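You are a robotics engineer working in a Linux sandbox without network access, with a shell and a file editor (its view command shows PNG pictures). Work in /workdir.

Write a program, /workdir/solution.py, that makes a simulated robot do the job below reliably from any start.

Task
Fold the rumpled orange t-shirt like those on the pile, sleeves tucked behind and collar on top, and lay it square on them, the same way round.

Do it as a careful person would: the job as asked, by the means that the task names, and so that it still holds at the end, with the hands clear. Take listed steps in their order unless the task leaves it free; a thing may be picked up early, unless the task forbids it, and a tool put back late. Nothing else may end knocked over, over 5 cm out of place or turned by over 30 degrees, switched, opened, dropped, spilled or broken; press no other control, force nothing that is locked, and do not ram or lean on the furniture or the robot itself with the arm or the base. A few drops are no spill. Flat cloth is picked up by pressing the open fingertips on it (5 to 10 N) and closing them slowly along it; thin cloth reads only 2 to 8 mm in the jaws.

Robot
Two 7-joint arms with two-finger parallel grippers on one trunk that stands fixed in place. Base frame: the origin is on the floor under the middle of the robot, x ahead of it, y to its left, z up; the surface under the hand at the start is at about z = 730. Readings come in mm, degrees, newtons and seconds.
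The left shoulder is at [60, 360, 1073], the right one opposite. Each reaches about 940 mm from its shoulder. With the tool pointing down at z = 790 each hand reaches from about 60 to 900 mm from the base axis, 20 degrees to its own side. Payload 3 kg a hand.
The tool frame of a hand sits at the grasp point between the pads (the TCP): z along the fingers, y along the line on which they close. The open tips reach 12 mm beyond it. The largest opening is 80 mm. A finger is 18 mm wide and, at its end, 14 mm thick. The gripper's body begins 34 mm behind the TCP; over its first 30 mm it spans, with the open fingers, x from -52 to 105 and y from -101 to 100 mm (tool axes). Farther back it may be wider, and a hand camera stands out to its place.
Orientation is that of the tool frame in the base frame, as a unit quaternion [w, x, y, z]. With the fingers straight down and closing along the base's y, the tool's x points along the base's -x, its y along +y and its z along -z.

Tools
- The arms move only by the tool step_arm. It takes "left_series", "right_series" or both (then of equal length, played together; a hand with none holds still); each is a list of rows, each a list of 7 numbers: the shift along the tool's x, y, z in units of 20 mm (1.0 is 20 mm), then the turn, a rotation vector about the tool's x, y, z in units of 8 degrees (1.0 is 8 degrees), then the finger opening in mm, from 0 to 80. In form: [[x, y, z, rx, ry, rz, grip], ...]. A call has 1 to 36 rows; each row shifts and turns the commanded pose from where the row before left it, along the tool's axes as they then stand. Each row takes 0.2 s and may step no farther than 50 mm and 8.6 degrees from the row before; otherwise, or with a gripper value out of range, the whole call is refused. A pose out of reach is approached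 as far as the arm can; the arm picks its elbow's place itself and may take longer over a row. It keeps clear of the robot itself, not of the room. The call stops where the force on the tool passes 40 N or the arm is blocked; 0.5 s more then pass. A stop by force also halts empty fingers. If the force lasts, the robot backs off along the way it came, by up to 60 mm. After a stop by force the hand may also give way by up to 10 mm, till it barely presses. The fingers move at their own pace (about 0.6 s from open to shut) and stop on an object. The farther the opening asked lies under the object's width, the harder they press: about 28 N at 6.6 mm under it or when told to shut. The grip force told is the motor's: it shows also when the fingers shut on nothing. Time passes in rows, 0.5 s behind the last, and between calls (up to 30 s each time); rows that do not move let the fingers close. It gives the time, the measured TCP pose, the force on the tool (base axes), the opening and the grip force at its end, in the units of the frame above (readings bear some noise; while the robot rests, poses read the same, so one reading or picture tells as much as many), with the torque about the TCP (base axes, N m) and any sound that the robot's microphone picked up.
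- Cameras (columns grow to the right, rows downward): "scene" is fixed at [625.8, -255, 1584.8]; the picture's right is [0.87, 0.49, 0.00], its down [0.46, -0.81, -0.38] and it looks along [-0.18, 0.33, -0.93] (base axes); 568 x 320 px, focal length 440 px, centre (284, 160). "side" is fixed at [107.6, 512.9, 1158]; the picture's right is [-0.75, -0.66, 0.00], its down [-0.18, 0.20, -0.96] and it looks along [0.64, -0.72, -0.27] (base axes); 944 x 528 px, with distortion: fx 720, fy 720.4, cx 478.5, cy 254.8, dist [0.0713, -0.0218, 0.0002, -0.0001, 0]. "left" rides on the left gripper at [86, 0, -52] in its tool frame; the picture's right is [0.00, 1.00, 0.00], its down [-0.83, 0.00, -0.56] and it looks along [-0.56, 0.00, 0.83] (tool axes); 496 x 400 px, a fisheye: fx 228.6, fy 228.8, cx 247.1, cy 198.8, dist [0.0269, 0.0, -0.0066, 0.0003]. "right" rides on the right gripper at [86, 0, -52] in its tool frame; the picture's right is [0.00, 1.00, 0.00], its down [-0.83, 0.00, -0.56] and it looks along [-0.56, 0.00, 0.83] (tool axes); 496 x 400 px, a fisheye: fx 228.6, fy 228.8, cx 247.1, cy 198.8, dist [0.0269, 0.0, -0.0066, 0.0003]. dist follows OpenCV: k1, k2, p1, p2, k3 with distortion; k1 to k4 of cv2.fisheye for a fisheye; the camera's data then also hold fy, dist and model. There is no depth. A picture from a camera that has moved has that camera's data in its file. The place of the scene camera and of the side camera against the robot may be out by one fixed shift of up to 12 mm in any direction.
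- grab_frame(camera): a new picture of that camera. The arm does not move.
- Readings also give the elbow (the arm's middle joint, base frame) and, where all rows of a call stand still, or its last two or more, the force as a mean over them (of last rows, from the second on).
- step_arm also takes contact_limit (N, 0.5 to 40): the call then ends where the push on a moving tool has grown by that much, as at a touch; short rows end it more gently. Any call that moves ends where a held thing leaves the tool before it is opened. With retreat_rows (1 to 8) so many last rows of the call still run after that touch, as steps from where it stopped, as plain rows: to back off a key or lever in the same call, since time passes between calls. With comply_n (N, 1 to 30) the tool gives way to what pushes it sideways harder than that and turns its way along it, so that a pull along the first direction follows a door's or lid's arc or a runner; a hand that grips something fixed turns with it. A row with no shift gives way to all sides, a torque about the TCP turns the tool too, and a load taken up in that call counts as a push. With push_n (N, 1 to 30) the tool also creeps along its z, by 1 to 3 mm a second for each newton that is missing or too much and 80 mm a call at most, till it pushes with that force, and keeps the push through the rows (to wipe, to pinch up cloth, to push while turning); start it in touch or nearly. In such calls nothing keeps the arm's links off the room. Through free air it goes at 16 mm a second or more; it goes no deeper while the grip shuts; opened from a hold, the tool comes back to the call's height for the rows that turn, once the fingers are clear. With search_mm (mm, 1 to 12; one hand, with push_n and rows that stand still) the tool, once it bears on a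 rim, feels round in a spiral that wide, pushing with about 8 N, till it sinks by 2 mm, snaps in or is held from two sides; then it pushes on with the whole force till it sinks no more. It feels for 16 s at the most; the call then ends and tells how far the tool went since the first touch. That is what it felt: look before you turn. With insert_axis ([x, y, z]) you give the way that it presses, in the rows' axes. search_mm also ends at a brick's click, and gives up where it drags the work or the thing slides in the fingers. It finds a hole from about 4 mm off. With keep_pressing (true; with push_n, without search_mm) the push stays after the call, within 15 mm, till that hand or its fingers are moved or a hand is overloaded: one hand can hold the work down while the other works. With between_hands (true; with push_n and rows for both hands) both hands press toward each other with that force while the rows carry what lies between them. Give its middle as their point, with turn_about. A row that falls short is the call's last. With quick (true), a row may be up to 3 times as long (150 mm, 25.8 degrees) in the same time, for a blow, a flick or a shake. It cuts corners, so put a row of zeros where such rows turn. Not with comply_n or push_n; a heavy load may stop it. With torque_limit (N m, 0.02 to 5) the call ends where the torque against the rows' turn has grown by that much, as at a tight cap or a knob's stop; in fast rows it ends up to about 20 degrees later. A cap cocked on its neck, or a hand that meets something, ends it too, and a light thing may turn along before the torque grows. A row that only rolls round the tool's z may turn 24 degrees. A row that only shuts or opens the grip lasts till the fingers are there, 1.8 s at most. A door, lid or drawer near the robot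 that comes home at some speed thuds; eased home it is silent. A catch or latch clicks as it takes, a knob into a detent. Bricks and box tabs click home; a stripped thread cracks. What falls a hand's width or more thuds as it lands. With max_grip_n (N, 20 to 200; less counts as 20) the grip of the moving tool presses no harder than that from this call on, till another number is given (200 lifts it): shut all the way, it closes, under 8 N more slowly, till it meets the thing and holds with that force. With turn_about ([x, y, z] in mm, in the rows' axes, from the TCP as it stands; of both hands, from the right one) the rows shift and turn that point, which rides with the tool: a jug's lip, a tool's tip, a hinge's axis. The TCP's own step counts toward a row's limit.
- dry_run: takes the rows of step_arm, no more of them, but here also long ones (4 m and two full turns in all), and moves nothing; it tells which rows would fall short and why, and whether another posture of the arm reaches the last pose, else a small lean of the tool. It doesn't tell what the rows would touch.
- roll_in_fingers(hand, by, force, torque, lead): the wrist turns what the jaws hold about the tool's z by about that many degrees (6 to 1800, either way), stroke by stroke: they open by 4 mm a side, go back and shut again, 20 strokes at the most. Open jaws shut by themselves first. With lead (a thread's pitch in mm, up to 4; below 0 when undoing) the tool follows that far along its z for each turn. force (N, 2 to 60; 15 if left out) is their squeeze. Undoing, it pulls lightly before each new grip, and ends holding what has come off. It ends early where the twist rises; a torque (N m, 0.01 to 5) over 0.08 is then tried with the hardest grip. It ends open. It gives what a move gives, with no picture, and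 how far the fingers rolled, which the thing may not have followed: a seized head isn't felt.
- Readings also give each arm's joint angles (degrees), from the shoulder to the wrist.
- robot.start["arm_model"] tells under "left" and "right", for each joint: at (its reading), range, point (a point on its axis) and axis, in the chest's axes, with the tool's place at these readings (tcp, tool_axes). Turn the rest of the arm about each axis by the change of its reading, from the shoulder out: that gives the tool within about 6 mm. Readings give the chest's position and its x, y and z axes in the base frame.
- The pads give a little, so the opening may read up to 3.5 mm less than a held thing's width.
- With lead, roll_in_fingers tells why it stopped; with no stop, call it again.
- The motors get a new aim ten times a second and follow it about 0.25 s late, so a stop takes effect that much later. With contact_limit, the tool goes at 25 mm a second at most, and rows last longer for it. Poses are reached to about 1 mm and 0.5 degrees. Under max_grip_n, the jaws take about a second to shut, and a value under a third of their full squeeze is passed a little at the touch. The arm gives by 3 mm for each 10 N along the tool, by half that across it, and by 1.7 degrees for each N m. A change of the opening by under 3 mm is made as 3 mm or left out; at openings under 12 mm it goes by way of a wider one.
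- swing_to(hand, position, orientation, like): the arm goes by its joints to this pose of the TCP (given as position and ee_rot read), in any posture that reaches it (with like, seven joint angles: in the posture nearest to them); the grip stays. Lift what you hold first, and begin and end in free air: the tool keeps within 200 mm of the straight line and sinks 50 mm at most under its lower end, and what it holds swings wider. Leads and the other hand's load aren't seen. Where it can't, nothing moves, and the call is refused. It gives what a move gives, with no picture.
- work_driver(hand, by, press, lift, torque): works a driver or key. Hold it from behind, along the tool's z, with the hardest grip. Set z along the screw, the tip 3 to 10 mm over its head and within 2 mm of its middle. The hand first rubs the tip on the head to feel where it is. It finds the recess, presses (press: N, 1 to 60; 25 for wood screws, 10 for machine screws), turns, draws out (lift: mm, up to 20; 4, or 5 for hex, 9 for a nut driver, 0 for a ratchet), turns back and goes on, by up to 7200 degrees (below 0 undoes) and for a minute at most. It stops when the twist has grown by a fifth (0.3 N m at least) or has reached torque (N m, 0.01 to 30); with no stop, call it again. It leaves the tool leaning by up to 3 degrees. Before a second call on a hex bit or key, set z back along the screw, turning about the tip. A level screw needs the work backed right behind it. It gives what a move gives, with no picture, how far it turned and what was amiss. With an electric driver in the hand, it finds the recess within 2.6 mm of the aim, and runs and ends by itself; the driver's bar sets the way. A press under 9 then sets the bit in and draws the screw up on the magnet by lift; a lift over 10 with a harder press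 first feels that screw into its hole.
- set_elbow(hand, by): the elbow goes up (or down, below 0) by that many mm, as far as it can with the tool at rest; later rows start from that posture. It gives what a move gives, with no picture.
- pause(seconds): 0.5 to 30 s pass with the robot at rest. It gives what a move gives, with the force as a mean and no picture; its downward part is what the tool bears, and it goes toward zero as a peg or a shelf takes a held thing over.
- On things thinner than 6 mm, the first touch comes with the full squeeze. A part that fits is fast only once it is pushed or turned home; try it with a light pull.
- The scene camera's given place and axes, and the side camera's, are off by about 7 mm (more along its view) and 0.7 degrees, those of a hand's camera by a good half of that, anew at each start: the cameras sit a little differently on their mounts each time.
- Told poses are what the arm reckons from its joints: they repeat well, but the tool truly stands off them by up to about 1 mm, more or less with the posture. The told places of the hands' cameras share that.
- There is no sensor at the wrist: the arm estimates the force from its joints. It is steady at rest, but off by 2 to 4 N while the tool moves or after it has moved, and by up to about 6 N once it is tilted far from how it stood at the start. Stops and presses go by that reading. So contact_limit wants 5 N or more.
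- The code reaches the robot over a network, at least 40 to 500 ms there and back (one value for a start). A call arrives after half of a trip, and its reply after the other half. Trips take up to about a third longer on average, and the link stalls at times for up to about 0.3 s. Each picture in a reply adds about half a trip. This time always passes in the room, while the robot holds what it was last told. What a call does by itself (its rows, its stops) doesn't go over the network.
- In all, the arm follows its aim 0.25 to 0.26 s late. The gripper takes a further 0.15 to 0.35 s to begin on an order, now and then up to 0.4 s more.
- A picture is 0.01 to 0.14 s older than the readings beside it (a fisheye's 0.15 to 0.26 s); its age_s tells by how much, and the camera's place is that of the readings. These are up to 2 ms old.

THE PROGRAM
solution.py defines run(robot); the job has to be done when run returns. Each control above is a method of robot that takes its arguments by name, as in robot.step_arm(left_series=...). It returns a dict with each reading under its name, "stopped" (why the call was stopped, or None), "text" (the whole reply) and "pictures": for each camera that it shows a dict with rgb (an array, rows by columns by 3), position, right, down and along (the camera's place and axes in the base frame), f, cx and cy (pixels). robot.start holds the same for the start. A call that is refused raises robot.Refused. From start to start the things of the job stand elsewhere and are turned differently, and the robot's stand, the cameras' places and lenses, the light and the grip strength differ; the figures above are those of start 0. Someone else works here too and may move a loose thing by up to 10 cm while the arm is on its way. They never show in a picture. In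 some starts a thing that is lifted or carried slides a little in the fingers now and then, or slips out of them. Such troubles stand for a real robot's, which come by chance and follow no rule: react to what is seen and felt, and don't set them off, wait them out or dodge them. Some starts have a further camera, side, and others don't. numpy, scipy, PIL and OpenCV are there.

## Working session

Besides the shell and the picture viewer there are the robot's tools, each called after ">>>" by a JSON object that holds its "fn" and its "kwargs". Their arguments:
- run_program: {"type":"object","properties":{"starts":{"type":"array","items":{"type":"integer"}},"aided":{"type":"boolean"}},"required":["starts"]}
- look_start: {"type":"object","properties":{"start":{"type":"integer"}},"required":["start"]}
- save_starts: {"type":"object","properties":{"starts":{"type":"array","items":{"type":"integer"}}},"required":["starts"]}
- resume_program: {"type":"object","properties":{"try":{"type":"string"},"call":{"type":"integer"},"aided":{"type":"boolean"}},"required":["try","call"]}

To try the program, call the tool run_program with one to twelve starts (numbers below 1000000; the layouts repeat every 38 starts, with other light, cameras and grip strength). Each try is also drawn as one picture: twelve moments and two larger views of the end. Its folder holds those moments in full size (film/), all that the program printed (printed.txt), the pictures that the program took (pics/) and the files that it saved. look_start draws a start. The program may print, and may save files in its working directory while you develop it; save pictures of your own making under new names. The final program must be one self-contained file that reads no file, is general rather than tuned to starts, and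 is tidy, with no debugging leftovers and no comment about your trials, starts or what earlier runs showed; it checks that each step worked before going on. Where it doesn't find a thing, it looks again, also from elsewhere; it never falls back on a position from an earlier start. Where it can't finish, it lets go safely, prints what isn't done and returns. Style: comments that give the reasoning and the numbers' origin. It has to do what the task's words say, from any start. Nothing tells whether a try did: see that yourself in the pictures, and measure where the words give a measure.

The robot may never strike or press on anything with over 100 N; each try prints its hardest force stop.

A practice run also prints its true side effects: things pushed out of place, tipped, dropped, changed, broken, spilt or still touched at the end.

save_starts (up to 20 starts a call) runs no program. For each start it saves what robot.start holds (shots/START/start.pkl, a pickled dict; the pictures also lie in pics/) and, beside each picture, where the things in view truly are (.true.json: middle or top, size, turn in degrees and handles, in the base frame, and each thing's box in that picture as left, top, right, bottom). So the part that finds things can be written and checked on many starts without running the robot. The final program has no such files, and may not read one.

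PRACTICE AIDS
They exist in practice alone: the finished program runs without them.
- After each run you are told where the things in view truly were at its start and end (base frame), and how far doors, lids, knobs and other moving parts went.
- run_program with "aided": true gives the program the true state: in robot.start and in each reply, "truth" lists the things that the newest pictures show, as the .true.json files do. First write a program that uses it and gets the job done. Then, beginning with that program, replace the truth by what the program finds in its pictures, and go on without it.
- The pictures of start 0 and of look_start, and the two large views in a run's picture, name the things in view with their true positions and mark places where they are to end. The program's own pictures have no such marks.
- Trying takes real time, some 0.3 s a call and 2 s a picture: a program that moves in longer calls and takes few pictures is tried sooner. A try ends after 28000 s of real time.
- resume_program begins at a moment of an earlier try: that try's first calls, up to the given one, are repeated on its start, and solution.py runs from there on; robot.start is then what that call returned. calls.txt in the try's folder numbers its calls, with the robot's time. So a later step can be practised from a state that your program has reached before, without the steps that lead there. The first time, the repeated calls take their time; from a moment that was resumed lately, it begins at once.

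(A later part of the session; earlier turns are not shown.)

```bash
cd /workdir && cat src/b_vision.py src/b2_shape.py
```

```text
# ---------------------------------------------------------------- seeing

CELL = 2.0                              # mm a pixel in the plan view, about what the cameras resolve
PLAN_X = np.arange(100.0, 1260.0, CELL)     # rows of the plan view
PLAN_Y = np.arange(-1000.0, 900.0, CELL)    # its columns


def project(camera, points):
    """Pixels of base-frame points in a hand's fisheye, and whether each is in free view."""
    ray = points - camera["position"]
    x, y, z = ray @ camera["right"], ray @ camera["down"], ray @ camera["along"]
    r = np.hypot(x, y) + 1e-9
    angle = np.arctan2(r, z)
    bent = angle * np.polyval([*camera["dist"][::-1], 1.0], angle ** 2)
    u = camera["cx"] + camera["f"] * bent * x / r
    v = camera["cy"] + camera["fy"] * bent * y / r
    height, width = camera["rgb"].shape[:2]
    inside = (angle < 1.02) & (u > 2) & (u < width - 3) & (v > 2) & (v < height - 3)
    # The fingertips begin 13 degrees below the camera's axis, the gripper's body at 36;
    # open fingers leave a window of 14 degrees to each side between them.
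    below, aside = np.arctan2(y, z), np.arctan2(abs(x), z)
    free = (below < np.radians(13)) | ((below < np.radians(35)) & (aside < np.radians(14)))
    return u, v, inside & free


def balanced(rgb):
    """Colours as shares of the grey table's, which takes out exposure and colour cast."""
    pixels = rgb.reshape(-1, 3)[::7].astype(np.float32) + 1
    grey = pixels[(np.ptp(pixels, axis=1) < 0.3 * pixels.max(1)) & (pixels.mean(1) > 60)]
    if len(grey) < 100:
        grey = pixels
    bright = grey.mean(1)
    table = np.median(grey[bright >= np.median(bright)], 0)
    return (rgb.astype(np.float32) + 3) / (table + 3)


class Plan:
    """The pictures of one moment, laid on a level plane at the given height."""

    def __init__(self, cameras, height, screen=None):
        """screen: the corners of a box, behind which nothing counts as seen."""
        self.cameras = cameras
        grid = np.stack(np.broadcast_arrays(PLAN_X[:, None], PLAN_Y[None], height), -1).astype(np.float32)
        total, weight = 0.0, 0.0
        for camera in cameras:
            u, v, free = project(camera, grid)
            if screen is not None:
                eye = np.asarray(camera["position"])
                shade = eye[:2] + (screen - eye)[:, :2] * ((height - eye[2]) / (screen[:, 2:] - eye[2]))
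                free &= ~filled(cv2.convexHull(shade.astype(np.float32))[:, 0])
            colour = cv2.remap(balanced(camera["rgb"]), u.astype(np.float32), v.astype(np.float32), cv2.INTER_LINEAR)
            # Steep views count most: raised cloth is displaced least in them.
            ray = grid - camera["position"]
            share = free * (ray[..., 2] ** 2 / np.sum(ray ** 2, -1)) ** 6
            total, weight = total + colour * share[..., None], weight + share
        self.seen = weight > 1e-7
        self.colour = np.where(self.seen[..., None], total / np.maximum(weight, 1e-7)[..., None], 1.0).astype(np.float32)
        smooth = cv2.GaussianBlur(self.colour, (0, 0), 0.8)
        self.light = smooth.mean(2)
        self.red = np.log(smooth[..., 0] / smooth[..., 1])
        self.yellow = np.log(smooth[..., 1] / smooth[..., 2])
        # Against the table, red and yellow read 0.5 and 0.55 on the cloth, 0.22 and 0.35 on
        # wicker, and 0.07 and 0.3 on the print's cream ground.
        self.orange = (self.red > 0.31) & (self.yellow > 0.12)
        self.cream = opened((self.red < 0.14) & (self.red > -0.03) & (self.yellow > 0.17) & (self.light > 0.6), 3)

    def garments(self):
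        """Filled masks of all orange things."""
        printed = grown(self.cream & grown(opened(self.orange, 5), 40), 10) & (self.yellow > 0.17)
        cloth = self.orange | printed
        cloth = opened(cv2.morphologyEx(cloth.astype(np.uint8), cv2.MORPH_CLOSE, disc(2)), 2)
        found = []
        for contour in cv2.findContours(cloth.astype(np.uint8), cv2.RETR_EXTERNAL, cv2.CHAIN_APPROX_NONE)[0]:
            mask = cv2.drawContours(np.zeros(cloth.shape, np.uint8), [contour], -1, 1, -1) > 0
            if area(mask & self.orange) > 2500:
                found.append(mask)
        return found

    def prints(self):
        """Middle and heading (toward the collar) of each whole print: an oval of about 112 x 143 mm,
        lying across the chest, with a green dot on the collar's side."""
        ground = cv2.morphologyEx(self.cream.astype(np.uint8), cv2.MORPH_CLOSE, disc(8))
        found = []
        for contour in cv2.findContours(ground, cv2.RETR_EXTERNAL, cv2.CHAIN_APPROX_NONE)[0]:
            if cv2.contourArea(contour) * CELL ** 2 < 5000:
                continue
            oval = cv2.fillConvexPoly(np.zeros_like(ground), cv2.convexHull(contour), 1) > 0
            green = points_of(oval & (self.red < -0.15) & (self.yellow > 0.05))
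            if 8500 < area(oval) < 17000 and len(green) > 10:
                points = points_of(oval)
                middle = points.mean(0)
                by_dot = heading(green.mean(0) - middle)
                by_oval = wrap(heading(np.linalg.eigh(np.cov(points.T))[1][:, 0]), by_dot, 180)
                # A slanting view shears the two headings opposite ways, so their mean holds.
                found.append((middle, (by_dot + by_oval) / 2 + 1.3))
        return found


def disc(radius):
    n = 2 * int(round(radius / CELL)) + 1
    return cv2.getStructuringElement(cv2.MORPH_ELLIPSE, (n, n))


def opened(mask, radius):
    return cv2.morphologyEx(mask.astype(np.uint8), cv2.MORPH_OPEN, disc(radius)) > 0


def grown(mask, radius):
    return cv2.distanceTransform((~mask).astype(np.uint8), cv2.DIST_L2, 5) <= radius / CELL


def area(mask):
    return float(np.count_nonzero(mask)) * CELL ** 2


def points_of(mask):
    return np.stack([PLAN_X[rows], PLAN_Y[columns]], 1)


def outline(mask):
    contours = cv2.findContours(mask.astype(np.uint8), cv2.RETR_EXTERNAL, cv2.CHAIN_APPROX_NONE)[0]
    pixels = max(contours, key=len)[:, 0]
    return np.stack([PLAN_X[pixels[:, 1]], PLAN_Y[pixels[:, 0]]], 1)


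def filled(polygon):
    pixels = (np.asarray(polygon)[:, ::-1] - [PLAN_Y[0], PLAN_X[0]]) / CELL
    mask = np.zeros((len(PLAN_X), len(PLAN_Y)), np.uint8)
    return cv2.fillPoly(mask, [np.round(pixels * 8).astype(np.int32)], 1, shift=3) > 0


def tip_direction(mask, tip, radius=45.0):
    """The way that a tip of the outline points."""
    points = points_of(mask)
    return unit(tip - points[np.linalg.norm(points - tip, axis=1) < radius].mean(0))


# ---------------------------------------------------------------- the shirt's cut

# Measured on the shirt lying flat, in mm: (down from the collar, out from the middle line).
LENGTH, HALF_WIDTH = 488.0, 184.0
NECK, SHOULDER_SEAM, SLEEVE_TIP = (2.0, 57.0), (50.0, 150.0), (134.0, 267.0)
CUFF_END, ARMPIT = (217.0, 204.0), (204.0, 176.0)
HALF_CUT = np.array([(16.0, 0.0), (13.0, 35.0), NECK, (12.0, 68.0), SHOULDER_SEAM, (88.0, 215.0), SLEEVE_TIP,
                     CUFF_END, ARMPIT, (LENGTH, HALF_WIDTH), (LENGTH, 0.0)])
CUT = np.vstack([HALF_CUT, HALF_CUT[-2:0:-1] * [1, -1]])


def resampled(polygon, step=5.0):
    """Evenly spaced points of a closed outline, with their outward normals."""
    x, y = np.asarray(polygon, float).T
    if np.sum(x * np.roll(y, -1) - y * np.roll(x, -1)) < 0:
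        x, y = x[::-1], y[::-1]
    x, y = np.append(x, x[0]), np.append(y, y[0])
    run = np.concatenate([[0], np.cumsum(np.hypot(np.diff(x), np.diff(y)))])
    at = np.arange(0, run[-1], step)
    points = np.stack([np.interp(at, run, x), np.interp(at, run, y)], 1)
    along = np.roll(points, -2, 0) - np.roll(points, 2, 0)
    along /= np.linalg.norm(along, axis=1, keepdims=True) + 1e-9
    return points, along[:, ::-1] * [1, -1]


def turned(degrees):
    c, s = way(degrees)
    return np.array([[c, -s], [s, c]])


class Lie:
    """Where the cut lies best in an outline, of which only a part has to match."""

    def __init__(self, mask, cut=CUT, weights=None):
        self.mask = mask
        self.rim, self.normals = resampled(outline(mask))
        self.cut, self.cut_normals = resampled(cut)
        # Straight sides and hem match any fold line, so the shaped upper edge counts for more.
        self.weights = np.where(self.cut[:, 0] < CUFF_END[0] + 2, 1.0, 0.35)
        self.tree = cKDTree(self.rim)
        found = [self._refined(*guess) for guess in self._voted()]
        self.score, self.angle, self.origin, self.matched = max(found, key=lambda f: f[0])

    def _voted(self):
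        """Each pair of points with like normals votes for the shift that joins them."""
        peaks = []
        for angle in range(0, 360, 4):
            rotation = turned(angle)
            i, j = np.nonzero(self.cut_normals @ rotation.T @ self.normals.T > np.cos(np.radians(12)))
            shifts = self.rim[j] - self.cut[i] @ rotation.T
            cells = np.floor((shifts - shifts.min(0)) / 6).astype(int)
            votes = np.zeros(cells.max(0) + 1, np.float32)
            np.add.at(votes, tuple(cells.T), self.weights[i])
            votes = cv2.GaussianBlur(votes, (0, 0), 1.0)
            best = np.unravel_index(np.argmax(votes), votes.shape)
            peaks.append((votes[best], angle, shifts.min(0) + (np.array(best) + 0.5) * 6))
        return [p[1:] for p in sorted(peaks, key=lambda p: -p[0])[:14]]

    def _refined(self, angle, origin):
        for spread in (14, 12, 10, 8, 7, 6, 6, 6):
            arms, normals = self.cut @ turned(angle).T, self.cut_normals @ turned(angle).T
            distance, j = self.tree.query(arms + origin)
            matched = np.exp(-(distance / spread) ** 2 / 2) * (np.sum(normals * self.normals[j], 1) > 0.85)
            share = (matched * self.weights)[:, None]
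            rows = np.column_stack([normals, (arms[:, 0] * normals[:, 1] - arms[:, 1] * normals[:, 0]) / 200])
            error = np.sum((self.rim[j] - arms - origin) * normals, 1)
            step = np.linalg.solve(rows.T @ (rows * share) + 0.5 * np.eye(3), (rows * share).T @ error)
            origin, angle = origin + step[:2], angle + np.degrees(step[2] / 200)
        # Folds only take cloth inward, so what lies outside the cut speaks against a match.
        spilled = area(self.mask & ~grown(filled(self.cut @ turned(angle).T + origin), 12))
        return 5.0 * np.sum(share) - spilled / 150, wrap(angle), origin, matched

    def place(self, down, out):
        return self.origin + turned(self.angle) @ [down, out]

    def local(self, points):
        return (np.asarray(points) - self.origin) @ turned(self.angle)
```

```bash
cd /workdir && sed -n 1,260p src/c_job.py
```

```text
# ---------------------------------------------------------------- the job

PILE_TOP = TABLE + 41.0                 # two folded shirts
PILE_SIZE = np.array([244.0, 215.0])
WIDTH = 208.0                           # of the folded shirt; those on the pile show 205 to 210


def FIRST():
    return (150, 175, 200)[V(3)]


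def jaws_across(hand, direction):
    """Yaw at which the jaws close across that direction, within the wrist's easy range."""
    return wrap(heading(direction), -45 * OUT[hand], 180)


def across_reach(x, radius):
    """How far past the robot's middle a hand gets at that x, within that radius of its shoulder."""
    return np.sqrt(radius ** 2 - (x - SHOULDER["left"][0]) ** 2) - SHOULDER["left"][1]


def edge_point(mask, inside, direction):
    """Where a ray from inside a mask leaves it for good."""
    points = inside + np.arange(0.0, 400.0)[:, None] * direction
    cells = np.round((points - [PLAN_X[0], PLAN_Y[0]]) / CELL).astype(int)
    cells = np.clip(cells, 0, np.array(mask.shape) - 1)
    hits = np.nonzero(mask[cells[:, 0], cells[:, 1]])[0]
    if not len(hits):
        raise Trouble("no cloth where it should lie")
    return points[hits[-1]]


class Frame:
    """Axes of something that lies on the table: along its length, and across to the left of that."""

    def __init__(self, origin, angle):
        self.origin, self.angle = np.asarray(origin, float), float(angle)
        self.along, self.across = way(angle), way(angle + 90)

    def place(self, along, across):
        return self.origin + along * self.along + across * self.across

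    def local(self, points):
        return (np.asarray(points) - self.origin) @ turned(self.angle)

    def box(self, size):
        return np.array([self.place(i * size[0] / 2, j * size[1] / 2) for i, j in ((1, 1), (1, -1), (-1, -1), (-1, 1))])


def find_pile(cameras):
    """The pile by its print, which lies 57 mm from its middle and 10 mm under its highest point.
    A shirt that lies open shows a print too, but has more cloth round it."""
    plan = Plan(cameras, PILE_TOP - 10)
    piles = [Frame(middle + 57 * way(angle) - 4 * way(angle + 90), angle) for middle, angle in plan.prints()]

    def crowded(pile):
        ring = filled(pile.box(PILE_SIZE + 110)) & ~filled(pile.box(PILE_SIZE + 50))
        return area(ring & plan.orange) / area(ring)

    piles = [p for p in piles if crowded(p) < 0.35]
    return min(piles, key=crowded) if piles else None


def side_line(frame, mask, side, stations):
    """How far out the cloth reaches on that side, at each station along the frame."""
    return np.array([frame.local(edge_point(mask, frame.place(s, 0), side * frame.across))[1] for s in stations])


def radius(hand, points):
    """Level distance from a hand's shoulder. Upright at the table, a hand works from 290 to 790 mm."""
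    return np.linalg.norm(np.asarray(points) - SHOULDER[hand][:2], axis=-1)


class Job:
    def __init__(self, robot):
        self.arms = Arms(robot)
        self.home = None                # where the pile belongs, while it stands elsewhere

    # ------------------------------------------------------------ looking

    def overview(self, x, y, z=400.0):
        self.arms.travel({h: dict(x=x, y=y + 200 * OUT[h], z=TABLE + z, yaw=-90 * OUT[h], pitch=-5, roll=0, grip=80)
                          for h in HANDS}, TABLE + 150)
        return [self.arms.picture(h) for h in HANDS]

    def survey(self):
        arms, T = self.arms, TABLE
        arms.move({h: [dict(x=480, y=-70 + 260 * OUT[h], z=T + 490, yaw=0, pitch=-5, roll=0, grip=80)] for h in HANDS})
        ahead = [arms.picture(h) for h in HANDS]
        inward = self.overview(500, 0, 470)
        plan = Plan(inward, T)
        band = (PLAN_Y > -250) & (PLAN_Y < 250)
        rises = np.mean((plan.light[6:] > 1.07 * plan.light[:-6])[:, band] & (plan.seen[:-6] & ~plan.orange[:-6] & ~plan.orange[6:])[:, band], 1)
        rows = np.nonzero((rises > 0.55) & (PLAN_X[3:-3] < 600))[0]
        self.near = PLAN_X[3 + rows[-1]] - 17
        self.pile = find_pile(ahead[1:]) or find_pile(inward[1:]) or find_pile(ahead[:1])
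        if self.pile is None:
            raise Trouble("the pile does not show")
        pile_left = self.pile.box(PILE_SIZE)[:, 1].max()
        plan = Plan(ahead + inward, T + 65)
        wicker = opened(cv2.morphologyEx(((plan.yellow > 0.18) & (plan.red > 0.08)).astype(np.uint8), cv2.MORPH_CLOSE, disc(8)), 20)
        wicker &= (PLAN_X[:, None] > self.near + 400) & (PLAN_X[:, None] < self.near + 680) & (PLAN_Y > pile_left + 380) & ~grown(np.any(plan.garments(), 0), 30)
        self.basket = points_of(wicker)[:, 1].min() if area(wicker) > 5000 else 600.0
        self.settle()
        log('near', self.near, 'pile', self.pile.origin.round(), round(self.pile.angle, 1), 'left', round(pile_left), 'basket', self.basket, 'yc', round(self.yc), 'xn', self.xn)
        dbg('survey', plan, masks=[wicker], polys=[self.pile.box(PILE_SIZE)])
        return ahead + inward

    def settle(self):
        """Choose where the shirt is laid: its near edge xn and its middle yc, clear of the pile."""
        self.xn = max(self.near + 30, 330)
        brought = self.after(self.way_in(min(across_reach(self.xn + 30, 800), 300) - LENGTH / 2))
        self.yc = max(self.pile_left() + 32 + LENGTH / 2, brought.box(PILE_SIZE)[:, 1].max() + 25 + LENGTH / 2, 10)
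        if self.basket < self.yc + 300:
            self.xn = min(self.xn, self.near + 48)

    def pile_left(self):
        return self.pile.box(PILE_SIZE)[:, 1].max()

    def shirt_in(self, cameras, height=4.0):
        corners = self.pile.box(PILE_SIZE + 8)
        plan = Plan(cameras, TABLE + height, np.vstack([np.column_stack([corners, [z] * 4]) for z in (TABLE, PILE_TOP - 6)]))
        things = plan.garments()
        if not things:
            raise Trouble("the shirt does not show")
        return plan, opened(max(things, key=area), 5)

    def look(self, tag):
        plan, shirt = self.shirt_in(self.overview(max(self.xn + 130, 440), self.yc))
        lie = Lie(shirt)
        lie.face_up = area(shirt & plan.cream) > 2500
        log(tag, 'score', round(lie.score), 'angle', round(lie.angle, 1), lie.origin.round(), 'up', lie.face_up)
        dbg(tag, plan, polys=[CUT @ turned(lie.angle).T + lie.origin])
        return lie

    def over_pile(self, spot):
        """A picture from straight above: at this pitch the camera is 63 mm behind the fingers."""
        self.arms.travel({'right': dict(xy=np.clip(spot + [0, -20], [400, -900], [800, 0]), z=TABLE + 340, yaw=90, pitch=-20, roll=0, grip=80)})
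        return self.arms.picture('right')

    def locate_pile(self, spot):
        for shift in ((0, 0), (-60, -90), (60, 90)):
            picture = self.over_pile(spot + shift)
            pile = find_pile([picture])
            if pile is not None:
                log('pile', pile.origin.round(), round(pile.angle, 1))
                self.pile = pile
                return picture
        raise Trouble("the pile does not show")

    def stack_outline(self, picture, spot):
        plan = Plan([picture], PILE_TOP)
        stacks = [m for m in plan.garments() if np.linalg.norm(points_of(m).mean(0) - spot) < 150]
        if not stacks:
            raise Trouble("the pile does not show")
        middle, size, angle = cv2.minAreaRect(points_of(max(stacks, key=area)).astype(np.float32))
        return Frame(middle, wrap(angle, self.pile.angle, 90))

    # ------------------------------------------------------------ handling

    def pinch(self, spots, opening=44.0, surface=TABLE + 3.0, pitch=0.0, approach=True):
        """Press the open fingertips on the cloth and close them. spots: place and yaw for each hand."""
        arms = self.arms
        z = surface + TIP
        pitch = {h: level_pitch(h, [*p, z], yaw, pitch[h] if isinstance(pitch, dict) else pitch) for h, (p, yaw) in spots.items()}
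        down = {h: dict(xy=p, yaw=yaw, pitch=pitch[h], roll=0, grip=opening) for h, (p, yaw) in spots.items()}
        arms.move({h: [dict(down[h], z=z + 130)] * approach + [dict(down[h], z=z + 14)] for h in spots}, ease=1)
        for attempt in range(2):
            low = {h: z + 1 + (opening / 2 + 7) * abs(arms.axes(h)[2, 1]) + 9 * abs(arms.axes(h)[2, 0]) for h in spots}
            arms.move({h: [dict(xy=spots[h][0], z=low[h], grip=opening)] for h in spots}, pace=6)
            if self.squeeze(spots):
                return
            arms.move({h: [dict(z=z + 14, grip=opening)] for h in spots})
        raise Trouble("a pinch caught nothing")

    def squeeze(self, hands):
        arms = self.arms
        if arms.script is not None:
            return True
        try:
            arms.rows({h: [dict(), dict(), dict(grip=0), dict()] for h in hands}, push_n=7.0)
        except Trouble as trouble:
            log('pinch trouble', trouble)
        log('pinched', {h: arms.opening(h) for h in hands})
        return min(arms.opening(h) for h in hands) > 1.2 and not arms.now['stopped']

    def pinch_pair(self, frame, places, opening, surface):
        """Pinch both sides of the strip. The hands are only 170 mm apart, so they lean apart, with
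        their cameras outward, and come in from their own sides."""
        arms = self.arms
        spots = {h: (places[h], frame.angle - 90 * OUT[h]) for h in HANDS}
        pitch = {h: level_pitch(h, [*p, surface + TIP], yaw, 14) for h, (p, yaw) in spots.items()}
        pitch = {h: level_pitch(h, [*p, surface + TIP], yaw, 28 - pitch[other(h)]) for h, (p, yaw) in spots.items()}
        log('pitch', pitch)
        arms.move({h: [dict(xy=p + [0, 130 * OUT[h]], z=TABLE + 220, yaw=yaw, pitch=pitch[h], roll=0, grip=opening),
                       dict(xy=p, z=TABLE + 100)] for h, (p, yaw) in spots.items()})
        self.pinch(spots, opening, surface, pitch, approach=False)

    def release(self, hands, opening=36.0):
        self.arms.move({h: [dict(grip=opening)] for h in hands})

    def draw_out(self, tip, shirt, yaw):
        """The left hand lifts the shirt by a tip, so that the corner farthest from it hangs lowest,
        and lays it down as a rope, that corner on the left. Gives the rope, and its ends for each hand."""
        arms, T = self.arms, TABLE
        direction = tip_direction(shirt, tip)
        self.park('right')
        self.pinch({'left': (tip - 20 * direction, wrap(heading(direction), -70, 180))})
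        x, y = max(self.near + 180, 450), max(self.pile_left() + 70, -230)
        arms.move({'left': [dict(xy=(tip + points_of(shirt).mean(0)) / 2, z=T + 250, pitch=0), dict(x=x, y=y + 720, z=T + 600, yaw=max(yaw, -165))]}, ease=2, wait=2)
        arms.move({'left': [dict(y=y + 700, z=T + 560), dict(y=y + 530, z=T + 495, yaw=yaw), dict(y=y + 240, z=T + 290), dict(y=y, z=T + 30)]}, ease=2)
        self.release(['left'])
        arms.move({'left': [dict(y=y - 20, z=T + 36), dict(z=T + 150)]})
        plan, rope = self.shirt_in(self.overview(x, y + 280), 6)
        rim = outline(rope)
        tail = rim[np.argmax(np.linalg.norm(rim - [x, y], axis=1))]
        ends = {'left': tail, 'right': rim[np.argmax(np.linalg.norm(rim - tail, axis=1))]}
        reach = np.linalg.norm(tail - [x, y])
        log('rope', ends, 'reach', round(reach), 'length', round(np.linalg.norm(tail - ends['right'])))
        dbg('rope', plan, list(ends.values()), masks=[rope])
        return rope, ends, reach

    def open_up(self, cameras):
        arms, T = self.arms, TABLE
        plan, shirt = self.shirt_in(cameras, 8)
        rim = outline(shirt)
        middle = points_of(shirt).mean(0)
        tip = rim[np.argmax((rim - middle)[:, 1] + 0.5 * np.linalg.norm(rim - middle, axis=1))]
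        dbg('heap', plan, [tip], masks=[shirt])
        for yaw, enough, next_end in ((-180, 515, 'right'), (-10, 510, 'left'), (-180, 500, 'left'), (-180, 480, None)):
            shirt, ends, reach = self.draw_out(tip, shirt, yaw)
            if reach > enough:
                break
            tip = ends.get(next_end)
        else:
            raise Trouble("the lowest corner keeps curling under")
        ways = {h: tip_direction(shirt, ends[h]) for h in HANDS}
        spots = {h: ends[h] - 21 * ways[h] for h in HANDS}
        yc, xn = self.yc, self.xn
        yd, half = yc + 20, (np.linalg.norm(spots['left'] - spots['right']) - 20) / 2
        x0 = min(xn + 380, 890, self.near + 580)

        def act():
            self.pinch({'left': (spots['left'], wrap(heading(ways['left']) + 90, 0, 180)), 'right': (spots['right'], wrap(heading(ways['right']), 90, 180))})
            arms.move({h: [dict(z=T + 200, pitch=0), dict(x=x0, y=yd + half * OUT[h], z=T + 400, yaw=(90 if h == 'right' else 0))] for h in HANDS}, ease=2, wait=2)
            arms.move({h: [dict(x=x0 - 110, z=T + 335), dict(x=xn + 10, z=T + 70)] for h in HANDS}, ease=2)
            arms.move({'right': [dict(y=yd - half + 15, z=T + 35)], 'left': [dict(z=T + 50)]})

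        arms.perform(act)
        self.release(['right'], 50)
        arms.travel({'right': dict(x=max(xn + 170, 450), y=yd - 90, z=T + 400, pitch=-10, grip=80)}, T + 150)
        plan, shirt = self.shirt_in([arms.picture('right')], 6)
        lie = Lie(shirt)
        side = 1 if lie.place(*SLEEVE_TIP)[0] > lie.place(SLEEVE_TIP[0], -SLEEVE_TIP[1])[0] else -1
        shoulder = lie.place(52, 120 * side)
        log('diagonal', round(lie.score), round(lie.angle), shoulder.round(), 'print', area(shirt & plan.cream))
        dbg('diag', plan, [shoulder], polys=[CUT @ turned(lie.angle).T + lie.origin])
        if lie.score < 380 or abs(wrap(lie.angle - 135)) > 35:
            raise Trouble("the collar does not show on the right")
```

```bash
cd /workdir && sed -n 260,500p src/c_job.py; cat src/z_dev.py; cat dev/build.sh; cat dev/score.py
```

```text
            raise Trouble("the collar does not show on the right")
        self.pinch({'right': (shoulder, wrap(lie.angle, 90, 180))})
        self.hang_and_lay(min(reach - 135, 408), 52, left=dict(pitch=30), rise=25)

    def hang_and_lay(self, span, top, left={}, rise=0.0, tilt=0.0):
        arms, T, xn = self.arms, TABLE, self.xn
        drop = 395.0
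        y = {'right': self.yc - LENGTH / 2 + top, 'left': self.yc - LENGTH / 2 + top + span}
        x0 = {h: min(xn + 465, self.near + 575, 60 + np.sqrt(890 ** 2 - (y[h] - SHOULDER[h][1]) ** 2)) for h in HANDS}
        dz = {'right': 0.0, 'left': rise}
        more = {'right': {}, 'left': left}
        arms.move({h: [dict(z=T + 130), dict(x=x0[h] - 130, y=y[h], z=T + drop + 20 + dz[h], **{**dict(yaw=-90 * OUT[h], pitch=0), **more[h]}), dict(x=x0[h])] for h in HANDS}, ease=2, wait=3)
        arms.move({h: [dict(x=x0[h] - 10, z=T + drop + dz[h]), dict(x=xn + 45, z=T + 50 + dz[h] / 2, pitch=more[h].get('pitch', 0) / 2),
                       dict(x=xn + 8 - dz[h] / 2, z=T + 28, roll=np.clip((radius(h, [xn, y[h]]) - 310) / 5, 0, tilt) * OUT[h], pitch=0)] for h in HANDS}, ease=2)
        self.release(HANDS)

    def long_line(self, lie, out_top, out_hem):
        """The ends of a line down the shirt's far side, that far from its middle line at the shoulder
        and at the hem. They are measured off the collar's tip and the hem's corner, as pleats may lie between."""
        side = 1 if lie.place(0, 100)[0] > lie.place(0, -100)[0] else -1
        along, out = way(lie.angle), way(lie.angle + 90 * side)
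        rim = outline(lie.mask)
        down, aside = (lie.local(rim) * [1, side]).T
        tip = np.argmin(np.where((aside > 15) & (aside < 105), down, np.inf))
        wanted = np.hypot(np.interp(out_top, HALF_CUT[2:6, 1], HALF_CUT[2:6, 0]) - NECK[0], out_top - NECK[1])
        top = rim[np.argmin(np.where(aside > aside[tip], abs(np.linalg.norm(rim - rim[tip], axis=1) - wanted), np.inf))]
        corner = rim[np.argmax(rim @ unit(along + 0.8 * out))]
        hem = edge_point(lie.mask, corner - (HALF_WIDTH - 3 - out_hem) * out - 100 * along, along)
        log('line tip', lie.local(rim[tip]).round(), 'top', lie.local(top).round(), 'corner', lie.local(corner).round(), 'hem', lie.local(hem).round())
        return top + 16 * along, hem - 16 * along

    def pinch_line(self, lie, top, hem):
        self.pinch({h: (p, wrap(lie.angle, -90 * OUT[h], 180)) for h, p in zip(HANDS, (hem, top))}, opening=36)

    def turn_over(self, lie):
        top, hem = self.long_line(lie, 125, 125)

        def act():
            self.pinch_line(lie, top, hem)
            self.hang_and_lay(np.linalg.norm(hem - top) + 4, lie.local(top)[0], tilt=20.0)

        self.arms.perform(act)

    def fold_sides(self, lie):
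        """Hang the shirt by the line of its far fold and lay it down in a zigzag: the near side face down,
        then the middle back over it, face up, with the far side trailing under."""
        arms, T = self.arms, TABLE
        width = dict(zip(('right', 'left'), ((195, 195), (195, 170), (180, 165), (210, 180))[V(4)]))
        top, hem = self.long_line(lie, width['right'] / 2 + 8, width['left'] / 2 + 6)
        y = {'right': self.yc - LENGTH / 2 + lie.local(top)[0]}
        y['left'] = y['right'] + np.linalg.norm(hem - top) + 4
        xs = {h: self.xn + 108 - width[h] / 2 for h in HANDS}
        turn = {h: width[h] + 17 for h in HANDS}
        lean = 15
        log('zigzag', width)

        def act():
            self.pinch_line(lie, top, hem)
            x0 = {h: xs[h] + 397 - turn[h] for h in HANDS}
            arms.move({h: [dict(z=T + 130), dict(x=x0[h] - 40, y=y[h], z=T + 425, yaw=-90 * OUT[h], pitch=0), dict(x=x0[h])] for h in HANDS}, ease=2, wait=4)
            arms.move({h: [dict(x=x0[h] - 5, z=T + 385), dict(x=xs[h], z=T + turn[h])] for h in HANDS}, pace=30, ease=2, wait=1)
            arms.move({h: [dict(x=xs[h] + width[h] / 2 + 7, z=T + turn[h] / 2 + 22, roll=-lean / 2 * OUT[h]),
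                           dict(x=xs[h] + width[h] - 7, z=T + 24, roll=-lean * OUT[h])] for h in HANDS}, pace=25, ease=2)
            self.release(HANDS, 30)
            arms.move({h: [dict(x=xs[h] + width[h] + 11, z=T + 26), dict(x=xs[h] + width[h] + 23, z=T + 60)] for h in HANDS}, pace=15)

        arms.perform(act)

    def measure_strip(self):
        """The strip's frame: from its middle toward the collar."""
        plan, strip = self.shirt_in(self.overview(max(self.xn + 110, 440), self.yc), 10)
        frame = Frame(points_of(strip).mean(0), -90.0)
        stations = np.array([-200.0, -140.0, -70.0, 0.0, 70.0, 130.0, 180.0])
        for _ in range(2):
            near, far = (side_line(frame, strip, side, stations) for side in (-1, 1))
            slope, offset = np.polyfit(stations, (near + far) / 2, 1)
            frame = Frame(frame.place(0, offset), frame.angle + np.degrees(slope))
        along = frame.local(points_of(strip))[:, 0]
        hem, collar = np.percentile(along, [1.0, 99.9]) - [5, 0]
        frame = Frame(frame.place((hem + collar) / 2, 0), frame.angle)
        prints = [(frame.local(p).round().tolist(), round(a - frame.angle, 1)) for p, a in plan.prints()]
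        log('strip', frame.origin.round(), round(frame.angle, 1), 'length', round(collar - hem), 'near', near.round().tolist(), 'far', far.round().tolist(), 'widths', (far - near).round().tolist(), 'print', prints)
        dbg('strip', plan, [frame.origin], masks=[strip])
        return frame, strip

    # ------------------------------------------------------------ the pile

    def stroke(self, pile, side, distance, tilt):
        """A shove from the side that lies that many degrees round from the pile's collar: the better
        hand for it, the mm of reach that it lacks, its first and last place, and the pile after it."""
        outward = way(pile.angle + side)
        touch = pile.origin + outward * ((116 if abs(side) == 90 else 131) + TIP * np.sin(np.radians(tilt)))
        places = np.column_stack([touch + np.outer([25, -distance], outward), [TABLE + 17] * 2])
        fingers = attitude(heading(-outward), tilt, 0.0)[:, 2]
        lack = {h: -ease_of_reach(h, places, fingers).min() for h in HANDS}
        lack['left'] += 1 + max(-200 - places[:, 1].min(), 0)       # farther over, its forearm meets the trunk
        lack = {h: lack[h] + 5 * max(lack[h] - 50, 0) for h in HANDS}   # leaning more, the hand's body meets the pile
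        hand = min(lack, key=lack.get)
        return hand, lack[hand], places, Frame(pile.origin - distance * outward, pile.angle)

    def after(self, legs):
        return Frame(self.pile.origin - sum(d * way(self.pile.angle + side) for side, d in legs), self.pile.angle)

    def route(self, choices, fault, tilt):
        """The cheapest of those lists of shoves; fault rates where the pile ends, in mm."""
        best = (np.inf, None)
        for cost, legs in sorted((20 * fault(self.after(legs)) + sum(d + 70 for _, d in legs), legs) for legs in choices):
            if cost >= best[0]:
                break
            pile = self.pile
            for leg in legs:
                _, lack, _, pile = self.stroke(pile, *leg, tilt)
                cost += 10 * (lack + max(self.near + 70 - pile.origin[0], 0))
            best = min(best, (cost, legs))
        log('route', round(best[0]), best[1])
        return best[1]

    def shove(self, side, distance, tilt=0.0):
        """Slide the pile with both open fingertips; at the far right corner, that goes between them."""
        arms = self.arms
        hand, lack, (first, last), after = self.stroke(self.pile, side, distance, tilt)
        log('shove', side, round(distance), hand, round(lack), first.round())
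        push = unit(last - first)[:2]
        yaw = jaws_across(hand, push)

        def act():
            arms.move({hand: [dict(xy=first[:2], z=TABLE + 200, yaw=yaw, pitch=tilt * np.sign(way(yaw) @ push), roll=0, grip=80),
                              dict(z=first[2])]}, pace=30, ease=2)
            arms.move({hand: [dict(xy=last[:2])]}, pace=12, ease=1)
            arms.move({hand: [dict(xy=last[:2] - 25 * push, z=last[2] + 10), dict(z=TABLE + 200)]})

        if hand == 'left':
            self.park('right')
        arms.perform(act, [hand])
        if hand == 'left':
            self.park('left')
        return after.origin

    def park(self, hand):
        self.arms.travel({hand: dict(x=430, y=560 * OUT[hand], z=TABLE + 400, yaw=-90 * OUT[hand], pitch=0, roll=0)})

    def way_in(self, strip_y):
        """The shoves that slide the pile as little as is needed for both hands to work over it."""
        shoves = [(side, d) for side in (-41, 0, -90, 180) for d in range(40, 300, 20)]
        choices = [[]] + [[a] for a in shoves] + [[a, b] for a in shoves for b in shoves if a[0] != b[0]]

        def fault(pile):
            left, right = pile.place(-105, 85), pile.place(-105, -85)
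            along, across = pile.local(self.pile.origin)
            back = max(radius('right', pile.place(-160, t)) for t in (0, across)) if along > 18 else np.inf
            missing = [radius('left', pile.place(FIRST(), 85)) - 905, 295 - radius('right', right), 335 - back,
                       (left - right) @ unit(SHOULDER['right'][:2] - right) - 95,
                       pile.box(PILE_SIZE)[:, 1].max() + 5 - strip_y, self.near + 100 - pile.origin[0]]
            slack = 15.0 * np.any(pile.origin != self.pile.origin)
            return np.sum(np.maximum(np.add(missing, slack), 0))

        return self.route(choices, fault, 0.0)

    def bring_pile(self, strip_y):
        self.park('left')
        self.locate_pile(self.pile.origin)
        for _ in range(4):
            legs = self.way_in(strip_y)
            if not legs:
                return
            self.home = self.home or self.pile
            self.locate_pile(self.shove(*legs[0]))

    def return_pile(self, picture):
        if self.home is None:
            return
        seen = self.stack_outline(picture, self.pile.origin)
        bias, twist = self.pile.origin - seen.origin, self.pile.angle - seen.angle
        for _ in range(5):
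            along, across = self.pile.local(self.home.origin)
            log('return', round(along), round(across), round(self.pile.angle - self.home.angle, 1))
            a, b = (180 if along > 0 else 0, abs(along)), (90 if across < 0 else -90, abs(across))
            legs = self.route([[], [a], [b], [a, b], [b, a]], lambda p: max(np.linalg.norm(p.origin - self.home.origin) - 18, 0), 20.0)
            if not legs:
                self.home = None
                return
            spot = self.shove(*legs[0], 20.0)
            seen = self.stack_outline(self.over_pile(spot), spot)
            self.pile = Frame(seen.origin + bias, seen.angle + twist)

    def carry(self, frame, strip):
        """Lift the strip by its middle, so that it hangs folded in two, and lay that on the pile with
        the hem's half leading: it comes to lie under the collar's."""
        arms, T, Z, pile = self.arms, TABLE, PILE_TOP, self.pile
        opening = 44
        sides = {h: side_line(frame, strip, OUT[h], [-20, 0, 20]).mean() for h in HANDS}
        half = max((sides['left'] - sides['right']) / 2 - 20, 82)
        start = frame.place(0, (sides['left'] + sides['right']) / 2)

        def both(middle, z, angle, roll=0.0):
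            return {h: dict(xy=middle + half * OUT[h] * way(angle + 90), z=z, yaw=angle - 90 * OUT[h], roll=roll * OUT[h]) for h in HANDS}

        def follow(stops, **options):
            arms.move({h: [stop[h] for stop in stops] for h in HANDS}, **options)

        def act():
            self.pinch_pair(frame, {h: p['xy'] for h, p in both(start, T, frame.angle).items()}, opening, T + 5)
            first = FIRST()
            over = pile.place(first, 0)
            turn = [both(start + k * (over - start), Z + 285, frame.angle + k * wrap(pile.angle - frame.angle)) for k in np.linspace(0, 1, 7)]
            follow(turn, pace=30, ease=2, wait=4)
            if arms.script is None: snap('carry')
            tilt = min(15, max(radius('right', pile.place(-100, -85)) - 310, 0) / 4)
            follow([both(pile.place(s, 0), Z + z, pile.angle, tilt * k) for s, z, k in ((first - 4, 255, 0), (-66, 65, 0.7), (-106, 26, 1))], pace=22, ease=1)
            if arms.script is None: snap('placed')
            self.release(HANDS, 36)
            follow([both(pile.place(-128, 0), Z + 30, pile.angle, tilt), both(pile.place(-138, 0), Z + 130, pile.angle, tilt / 2)], pace=20)
            arms.move({h: [dict(y=arms.aim[h][1] + 120 * OUT[h], z=T + 260, roll=0)] for h in HANDS})

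        log('carry', FIRST(), 'half', half)
        arms.perform(act, elbow=0.5)
        self.park('left')
        picture = self.over_pile(pile.origin)
        dbg('end', Plan([picture], T + 62), polys=[pile.box(PILE_SIZE)])
        snap('end')
        return picture


def run(robot):
    job = Job(robot)
    job.open_up(job.survey())
    lie = job.look('laid')
    for _ in range(3):
        if lie.score < 380:
            raise Trouble("not open")
        if lie.face_up:
            break
        job.turn_over(lie)
        lie = job.look('turned')
    job.fold_sides(lie)
    frame, strip = job.measure_strip()
    job.bring_pile(points_of(strip)[:, 1].min())
    job.return_pile(job.carry(*job.measure_strip()))

# DEV
import time as _time, pickle as _pickle, os as _os, traceback as _tb
_STARTS={'[592.8, 198.4, 1058.6]': 0, '[514.4, 235.2, 1042.1]': 1, '[429.2, 320.9, 1070.9]': 2, '[593.8, 146.2, 1058.7]': 3, '[605.8, 155.3, 1085.8]': 4, '[603.1, 122.6, 1071.9]': 5, '[407.8, -46.7, 1083.3]': 6, '[640.3, 276.7, 1090.0]': 7, '[603.7, 276.4, 1009.8]': 8, '[515.4, 243.8, 1014.1]': 9, '[536.8, 280.1, 995.9]': 10, '[529.8, 281.0, 1090.2]': 11, '[408.7, 37.9, 1090.3]': 12, '[482.7, 48.1, 1039.8]': 13, '[657.0, 116.0, 1085.8]': 14, '[587.3, 182.0, 1079.2]': 15, '[520.4, 96.4, 1094.5]': 16, '[580.0, 249.8, 1060.4]': 17, '[407.6, 47.4, 1056.2]': 18, '[648.6, 177.1, 1030.0]': 19, '[652.1, 178.7, 1081.7]': 20, '[520.4, 294.4, 1069.3]': 21, '[491.5, 219.6, 1036.4]': 22, '[545.7, 90.3, 1001.1]': 23, '[577.3, 173.0, 1096.2]': 24, '[547.9, 265.8, 1085.6]': 25, '[544.4, 225.6, 1058.1]': 26, '[664.5, 197.8, 1021.5]': 27, '[489.9, 257.4, 1068.9]': 28, '[679.6, 126.8, 1073.0]': 29, '[630.8, 204.4, 997.8]': 30, '[561.2, 165.0, 1013.3]': 31, '[551.9, 116.9, 1090.2]': 32, '[607.6, 211.7, 1002.3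]': 33, '[606.2, 228.7, 993.7]': 34, '[616.6, 222.6, 1092.1]': 35, '[656.9, 184.3, 1058.1]': 36, '[577.7, 278.0, 1048.0]': 37}
_S={'n':0,'shots':0,'robot':None}
_ORDER=[0,1,2,3,6,7,10,11,13,16,26,28]
def V(n,every=1):
    k=_ORDER.index(_S['n']) if _S['n'] in _ORDER else _S['n']
    return k//every%n
def log(*a):
    with open('log.txt','a') as f: print(*a,file=f)
def _r(v): return np.round(np.array(v,float)).astype(int).tolist()
class _Log:
    def __init__(s,robot):
        s.r=robot; s.start=robot.start; s.Refused=robot.Refused; s.t0=_time.time(); s.n=0; s.last=None
    def __getattr__(s,name):
        def call(**k):
            rep=getattr(s.r,name)(**k); s.n+=1
            if name=='dry_run':
                log(f'#{s.n} dry',rep['text'].split(chr(10))[0][:200] if 'other arm' in rep['text'] else rep['text'][:300].replace(chr(10),' ')); return rep
            if name=='grab_frame':
                tr=[t for t in rep.get('truth') or [] if t['name']=='orange t-shirt']
                txt=' '.join(f"{a}={np.array(t[a]).tolist()}".replace('.0','').replace(' ','') for t in tr for a in t if a not in('name','box','centre'))
                txt+=' '+' '.join(f"P{_r(t['centre'][:2])}{round(t['yaw']+90)}".replace(' ','') for t in rep.get('truth') or [] if 'folded' in t['name'])
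                if txt!=s.last: log(f"#{s.n} pic {k['camera']}",txt)
                s.last=txt
                return rep
            n=len(k.get('left_series') or k.get('right_series') or [])
            extra=[l for l in rep['text'].split('\n') if 'reach' in l or 'sound' in l or 'heard' in l]
            log(f"#{s.n} [{_time.time()-s.t0:.0f}s t={rep['t']}] {name[:4]} {n}",{a:b for a,b in k.items() if a in('hand','push_n','contact_limit')} or '',
              *[f"| {h[0]} {_r(rep[h+'_position'])} F{_r(rep[h+'_wrist_force'])} w{rep[h+'_grip_width']} q{_r(rep[h+'_joint angles'])}".replace(', ',',') for h in HANDS if h+'_series' in k or k.get('hand')==h],rep['stopped'] or '',*extra)
            return rep
        return call
def dbg(tag,plan,points=(),polys=(),masks=()):
    _S['shots']+=1
    im=np.clip(plan.colour*200,0,255).astype(np.uint8)[:,:,::-1].copy()
    px=lambda p:np.round((np.asarray(p,float)[...,:2][...,::-1]-[PLAN_Y[0],PLAN_X[0]])/CELL).astype(np.int32)
    for m in masks: cv2.drawContours(im,cv2.findContours(m.astype(np.uint8),cv2.RETR_LIST,cv2.CHAIN_APPROX_NONE)[0],-1,(255,0,255),1)
    for p in polys: cv2.polylines(im,[px(p)],True,(0,160,0),1)
    for p in points: cv2.circle(im,tuple(px(p).tolist()),3,(255,0,0),-1)
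    cv2.imwrite(f"d{_S['shots']:02d}_{tag}.png",im[::-1,::-1])
    _pickle.dump(plan.cameras,open(f"d{_S['shots']:02d}_{tag}.pkl",'wb'))
def snap(tag):
    _S['shots']+=1; r=_S['robot']
    for cam in ('side','scene'):
        if cam in _S['cams'] and (cam=='side' or tag!='hang'):
            cv2.imwrite(f"s{_S['shots']:02d}_{tag}_{cam}.jpg",r.grab_frame(camera=cam)['pictures'][cam]['rgb'][:,:,::-1])
_run=run
def run(robot):
    _S['n']=_STARTS.get(str(robot.start['left_position']),0); _S['robot']=_Log(robot); _S['cams']=list(robot.start['pictures']) or ['side','scene']
    log('start',_S['n'],_os.getcwd())
    try: _run(_S['robot'])
    except Exception as e:
        log(_tb.format_exc()); print('EXC',repr(e)[:100])
cd /workdir; cat src/a_motion.py src/b_vision.py src/b2_shape.py src/c_job.py src/z_dev.py $1 > solution.py; python3 -c "import runpy; runpy.run_path('solution.py'); print('ok')"; python3 -m pyflakes solution.py 2>/dev/null | head
"true end state in the pile's frame, from the last logged picture"
import sys,glob,re,numpy as np
def way(a): return np.array([np.cos(np.radians(a)),np.sin(np.radians(a))])
for d in sorted(glob.glob(f'/workdir/runs/{sys.argv[1]}_start*'),key=lambda d:int(d.split('start')[1])):
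    L=[l for l in open(d+'/log.txt') if ' pic ' in l and 'corners' in l and ' P[' in l]
    if not L: continue
    l=L[-1]; g=lambda k:np.array(eval(re.search(r'\b'+k+r'=(\S+)',l).group(1)),float)
    P=re.findall(r'P(\[[-\d,]+\])(-?\d+)',l)[0]; o=np.array(eval(P[0])); a=float(P[1])
    f=lambda p:np.column_stack([(np.atleast_2d(p)[:,:2]-o)@way(a),(np.atleast_2d(p)[:,:2]-o)@way(a+90),np.atleast_2d(p)[:,2]-771]).round().astype(int)
    c=f(g('corners')); c=c[np.argsort(np.arctan2(c[:,1],c[:,0]))]
    print(d.split('start')[1],'corners',str(c.tolist()).replace(' ',''),'top',g('top_z')-771,'hem',str(f(g('own_corners'))[:2].tolist()).replace(' ',''),'neck',f(g('neck'))[0],g('lies_open'))
```

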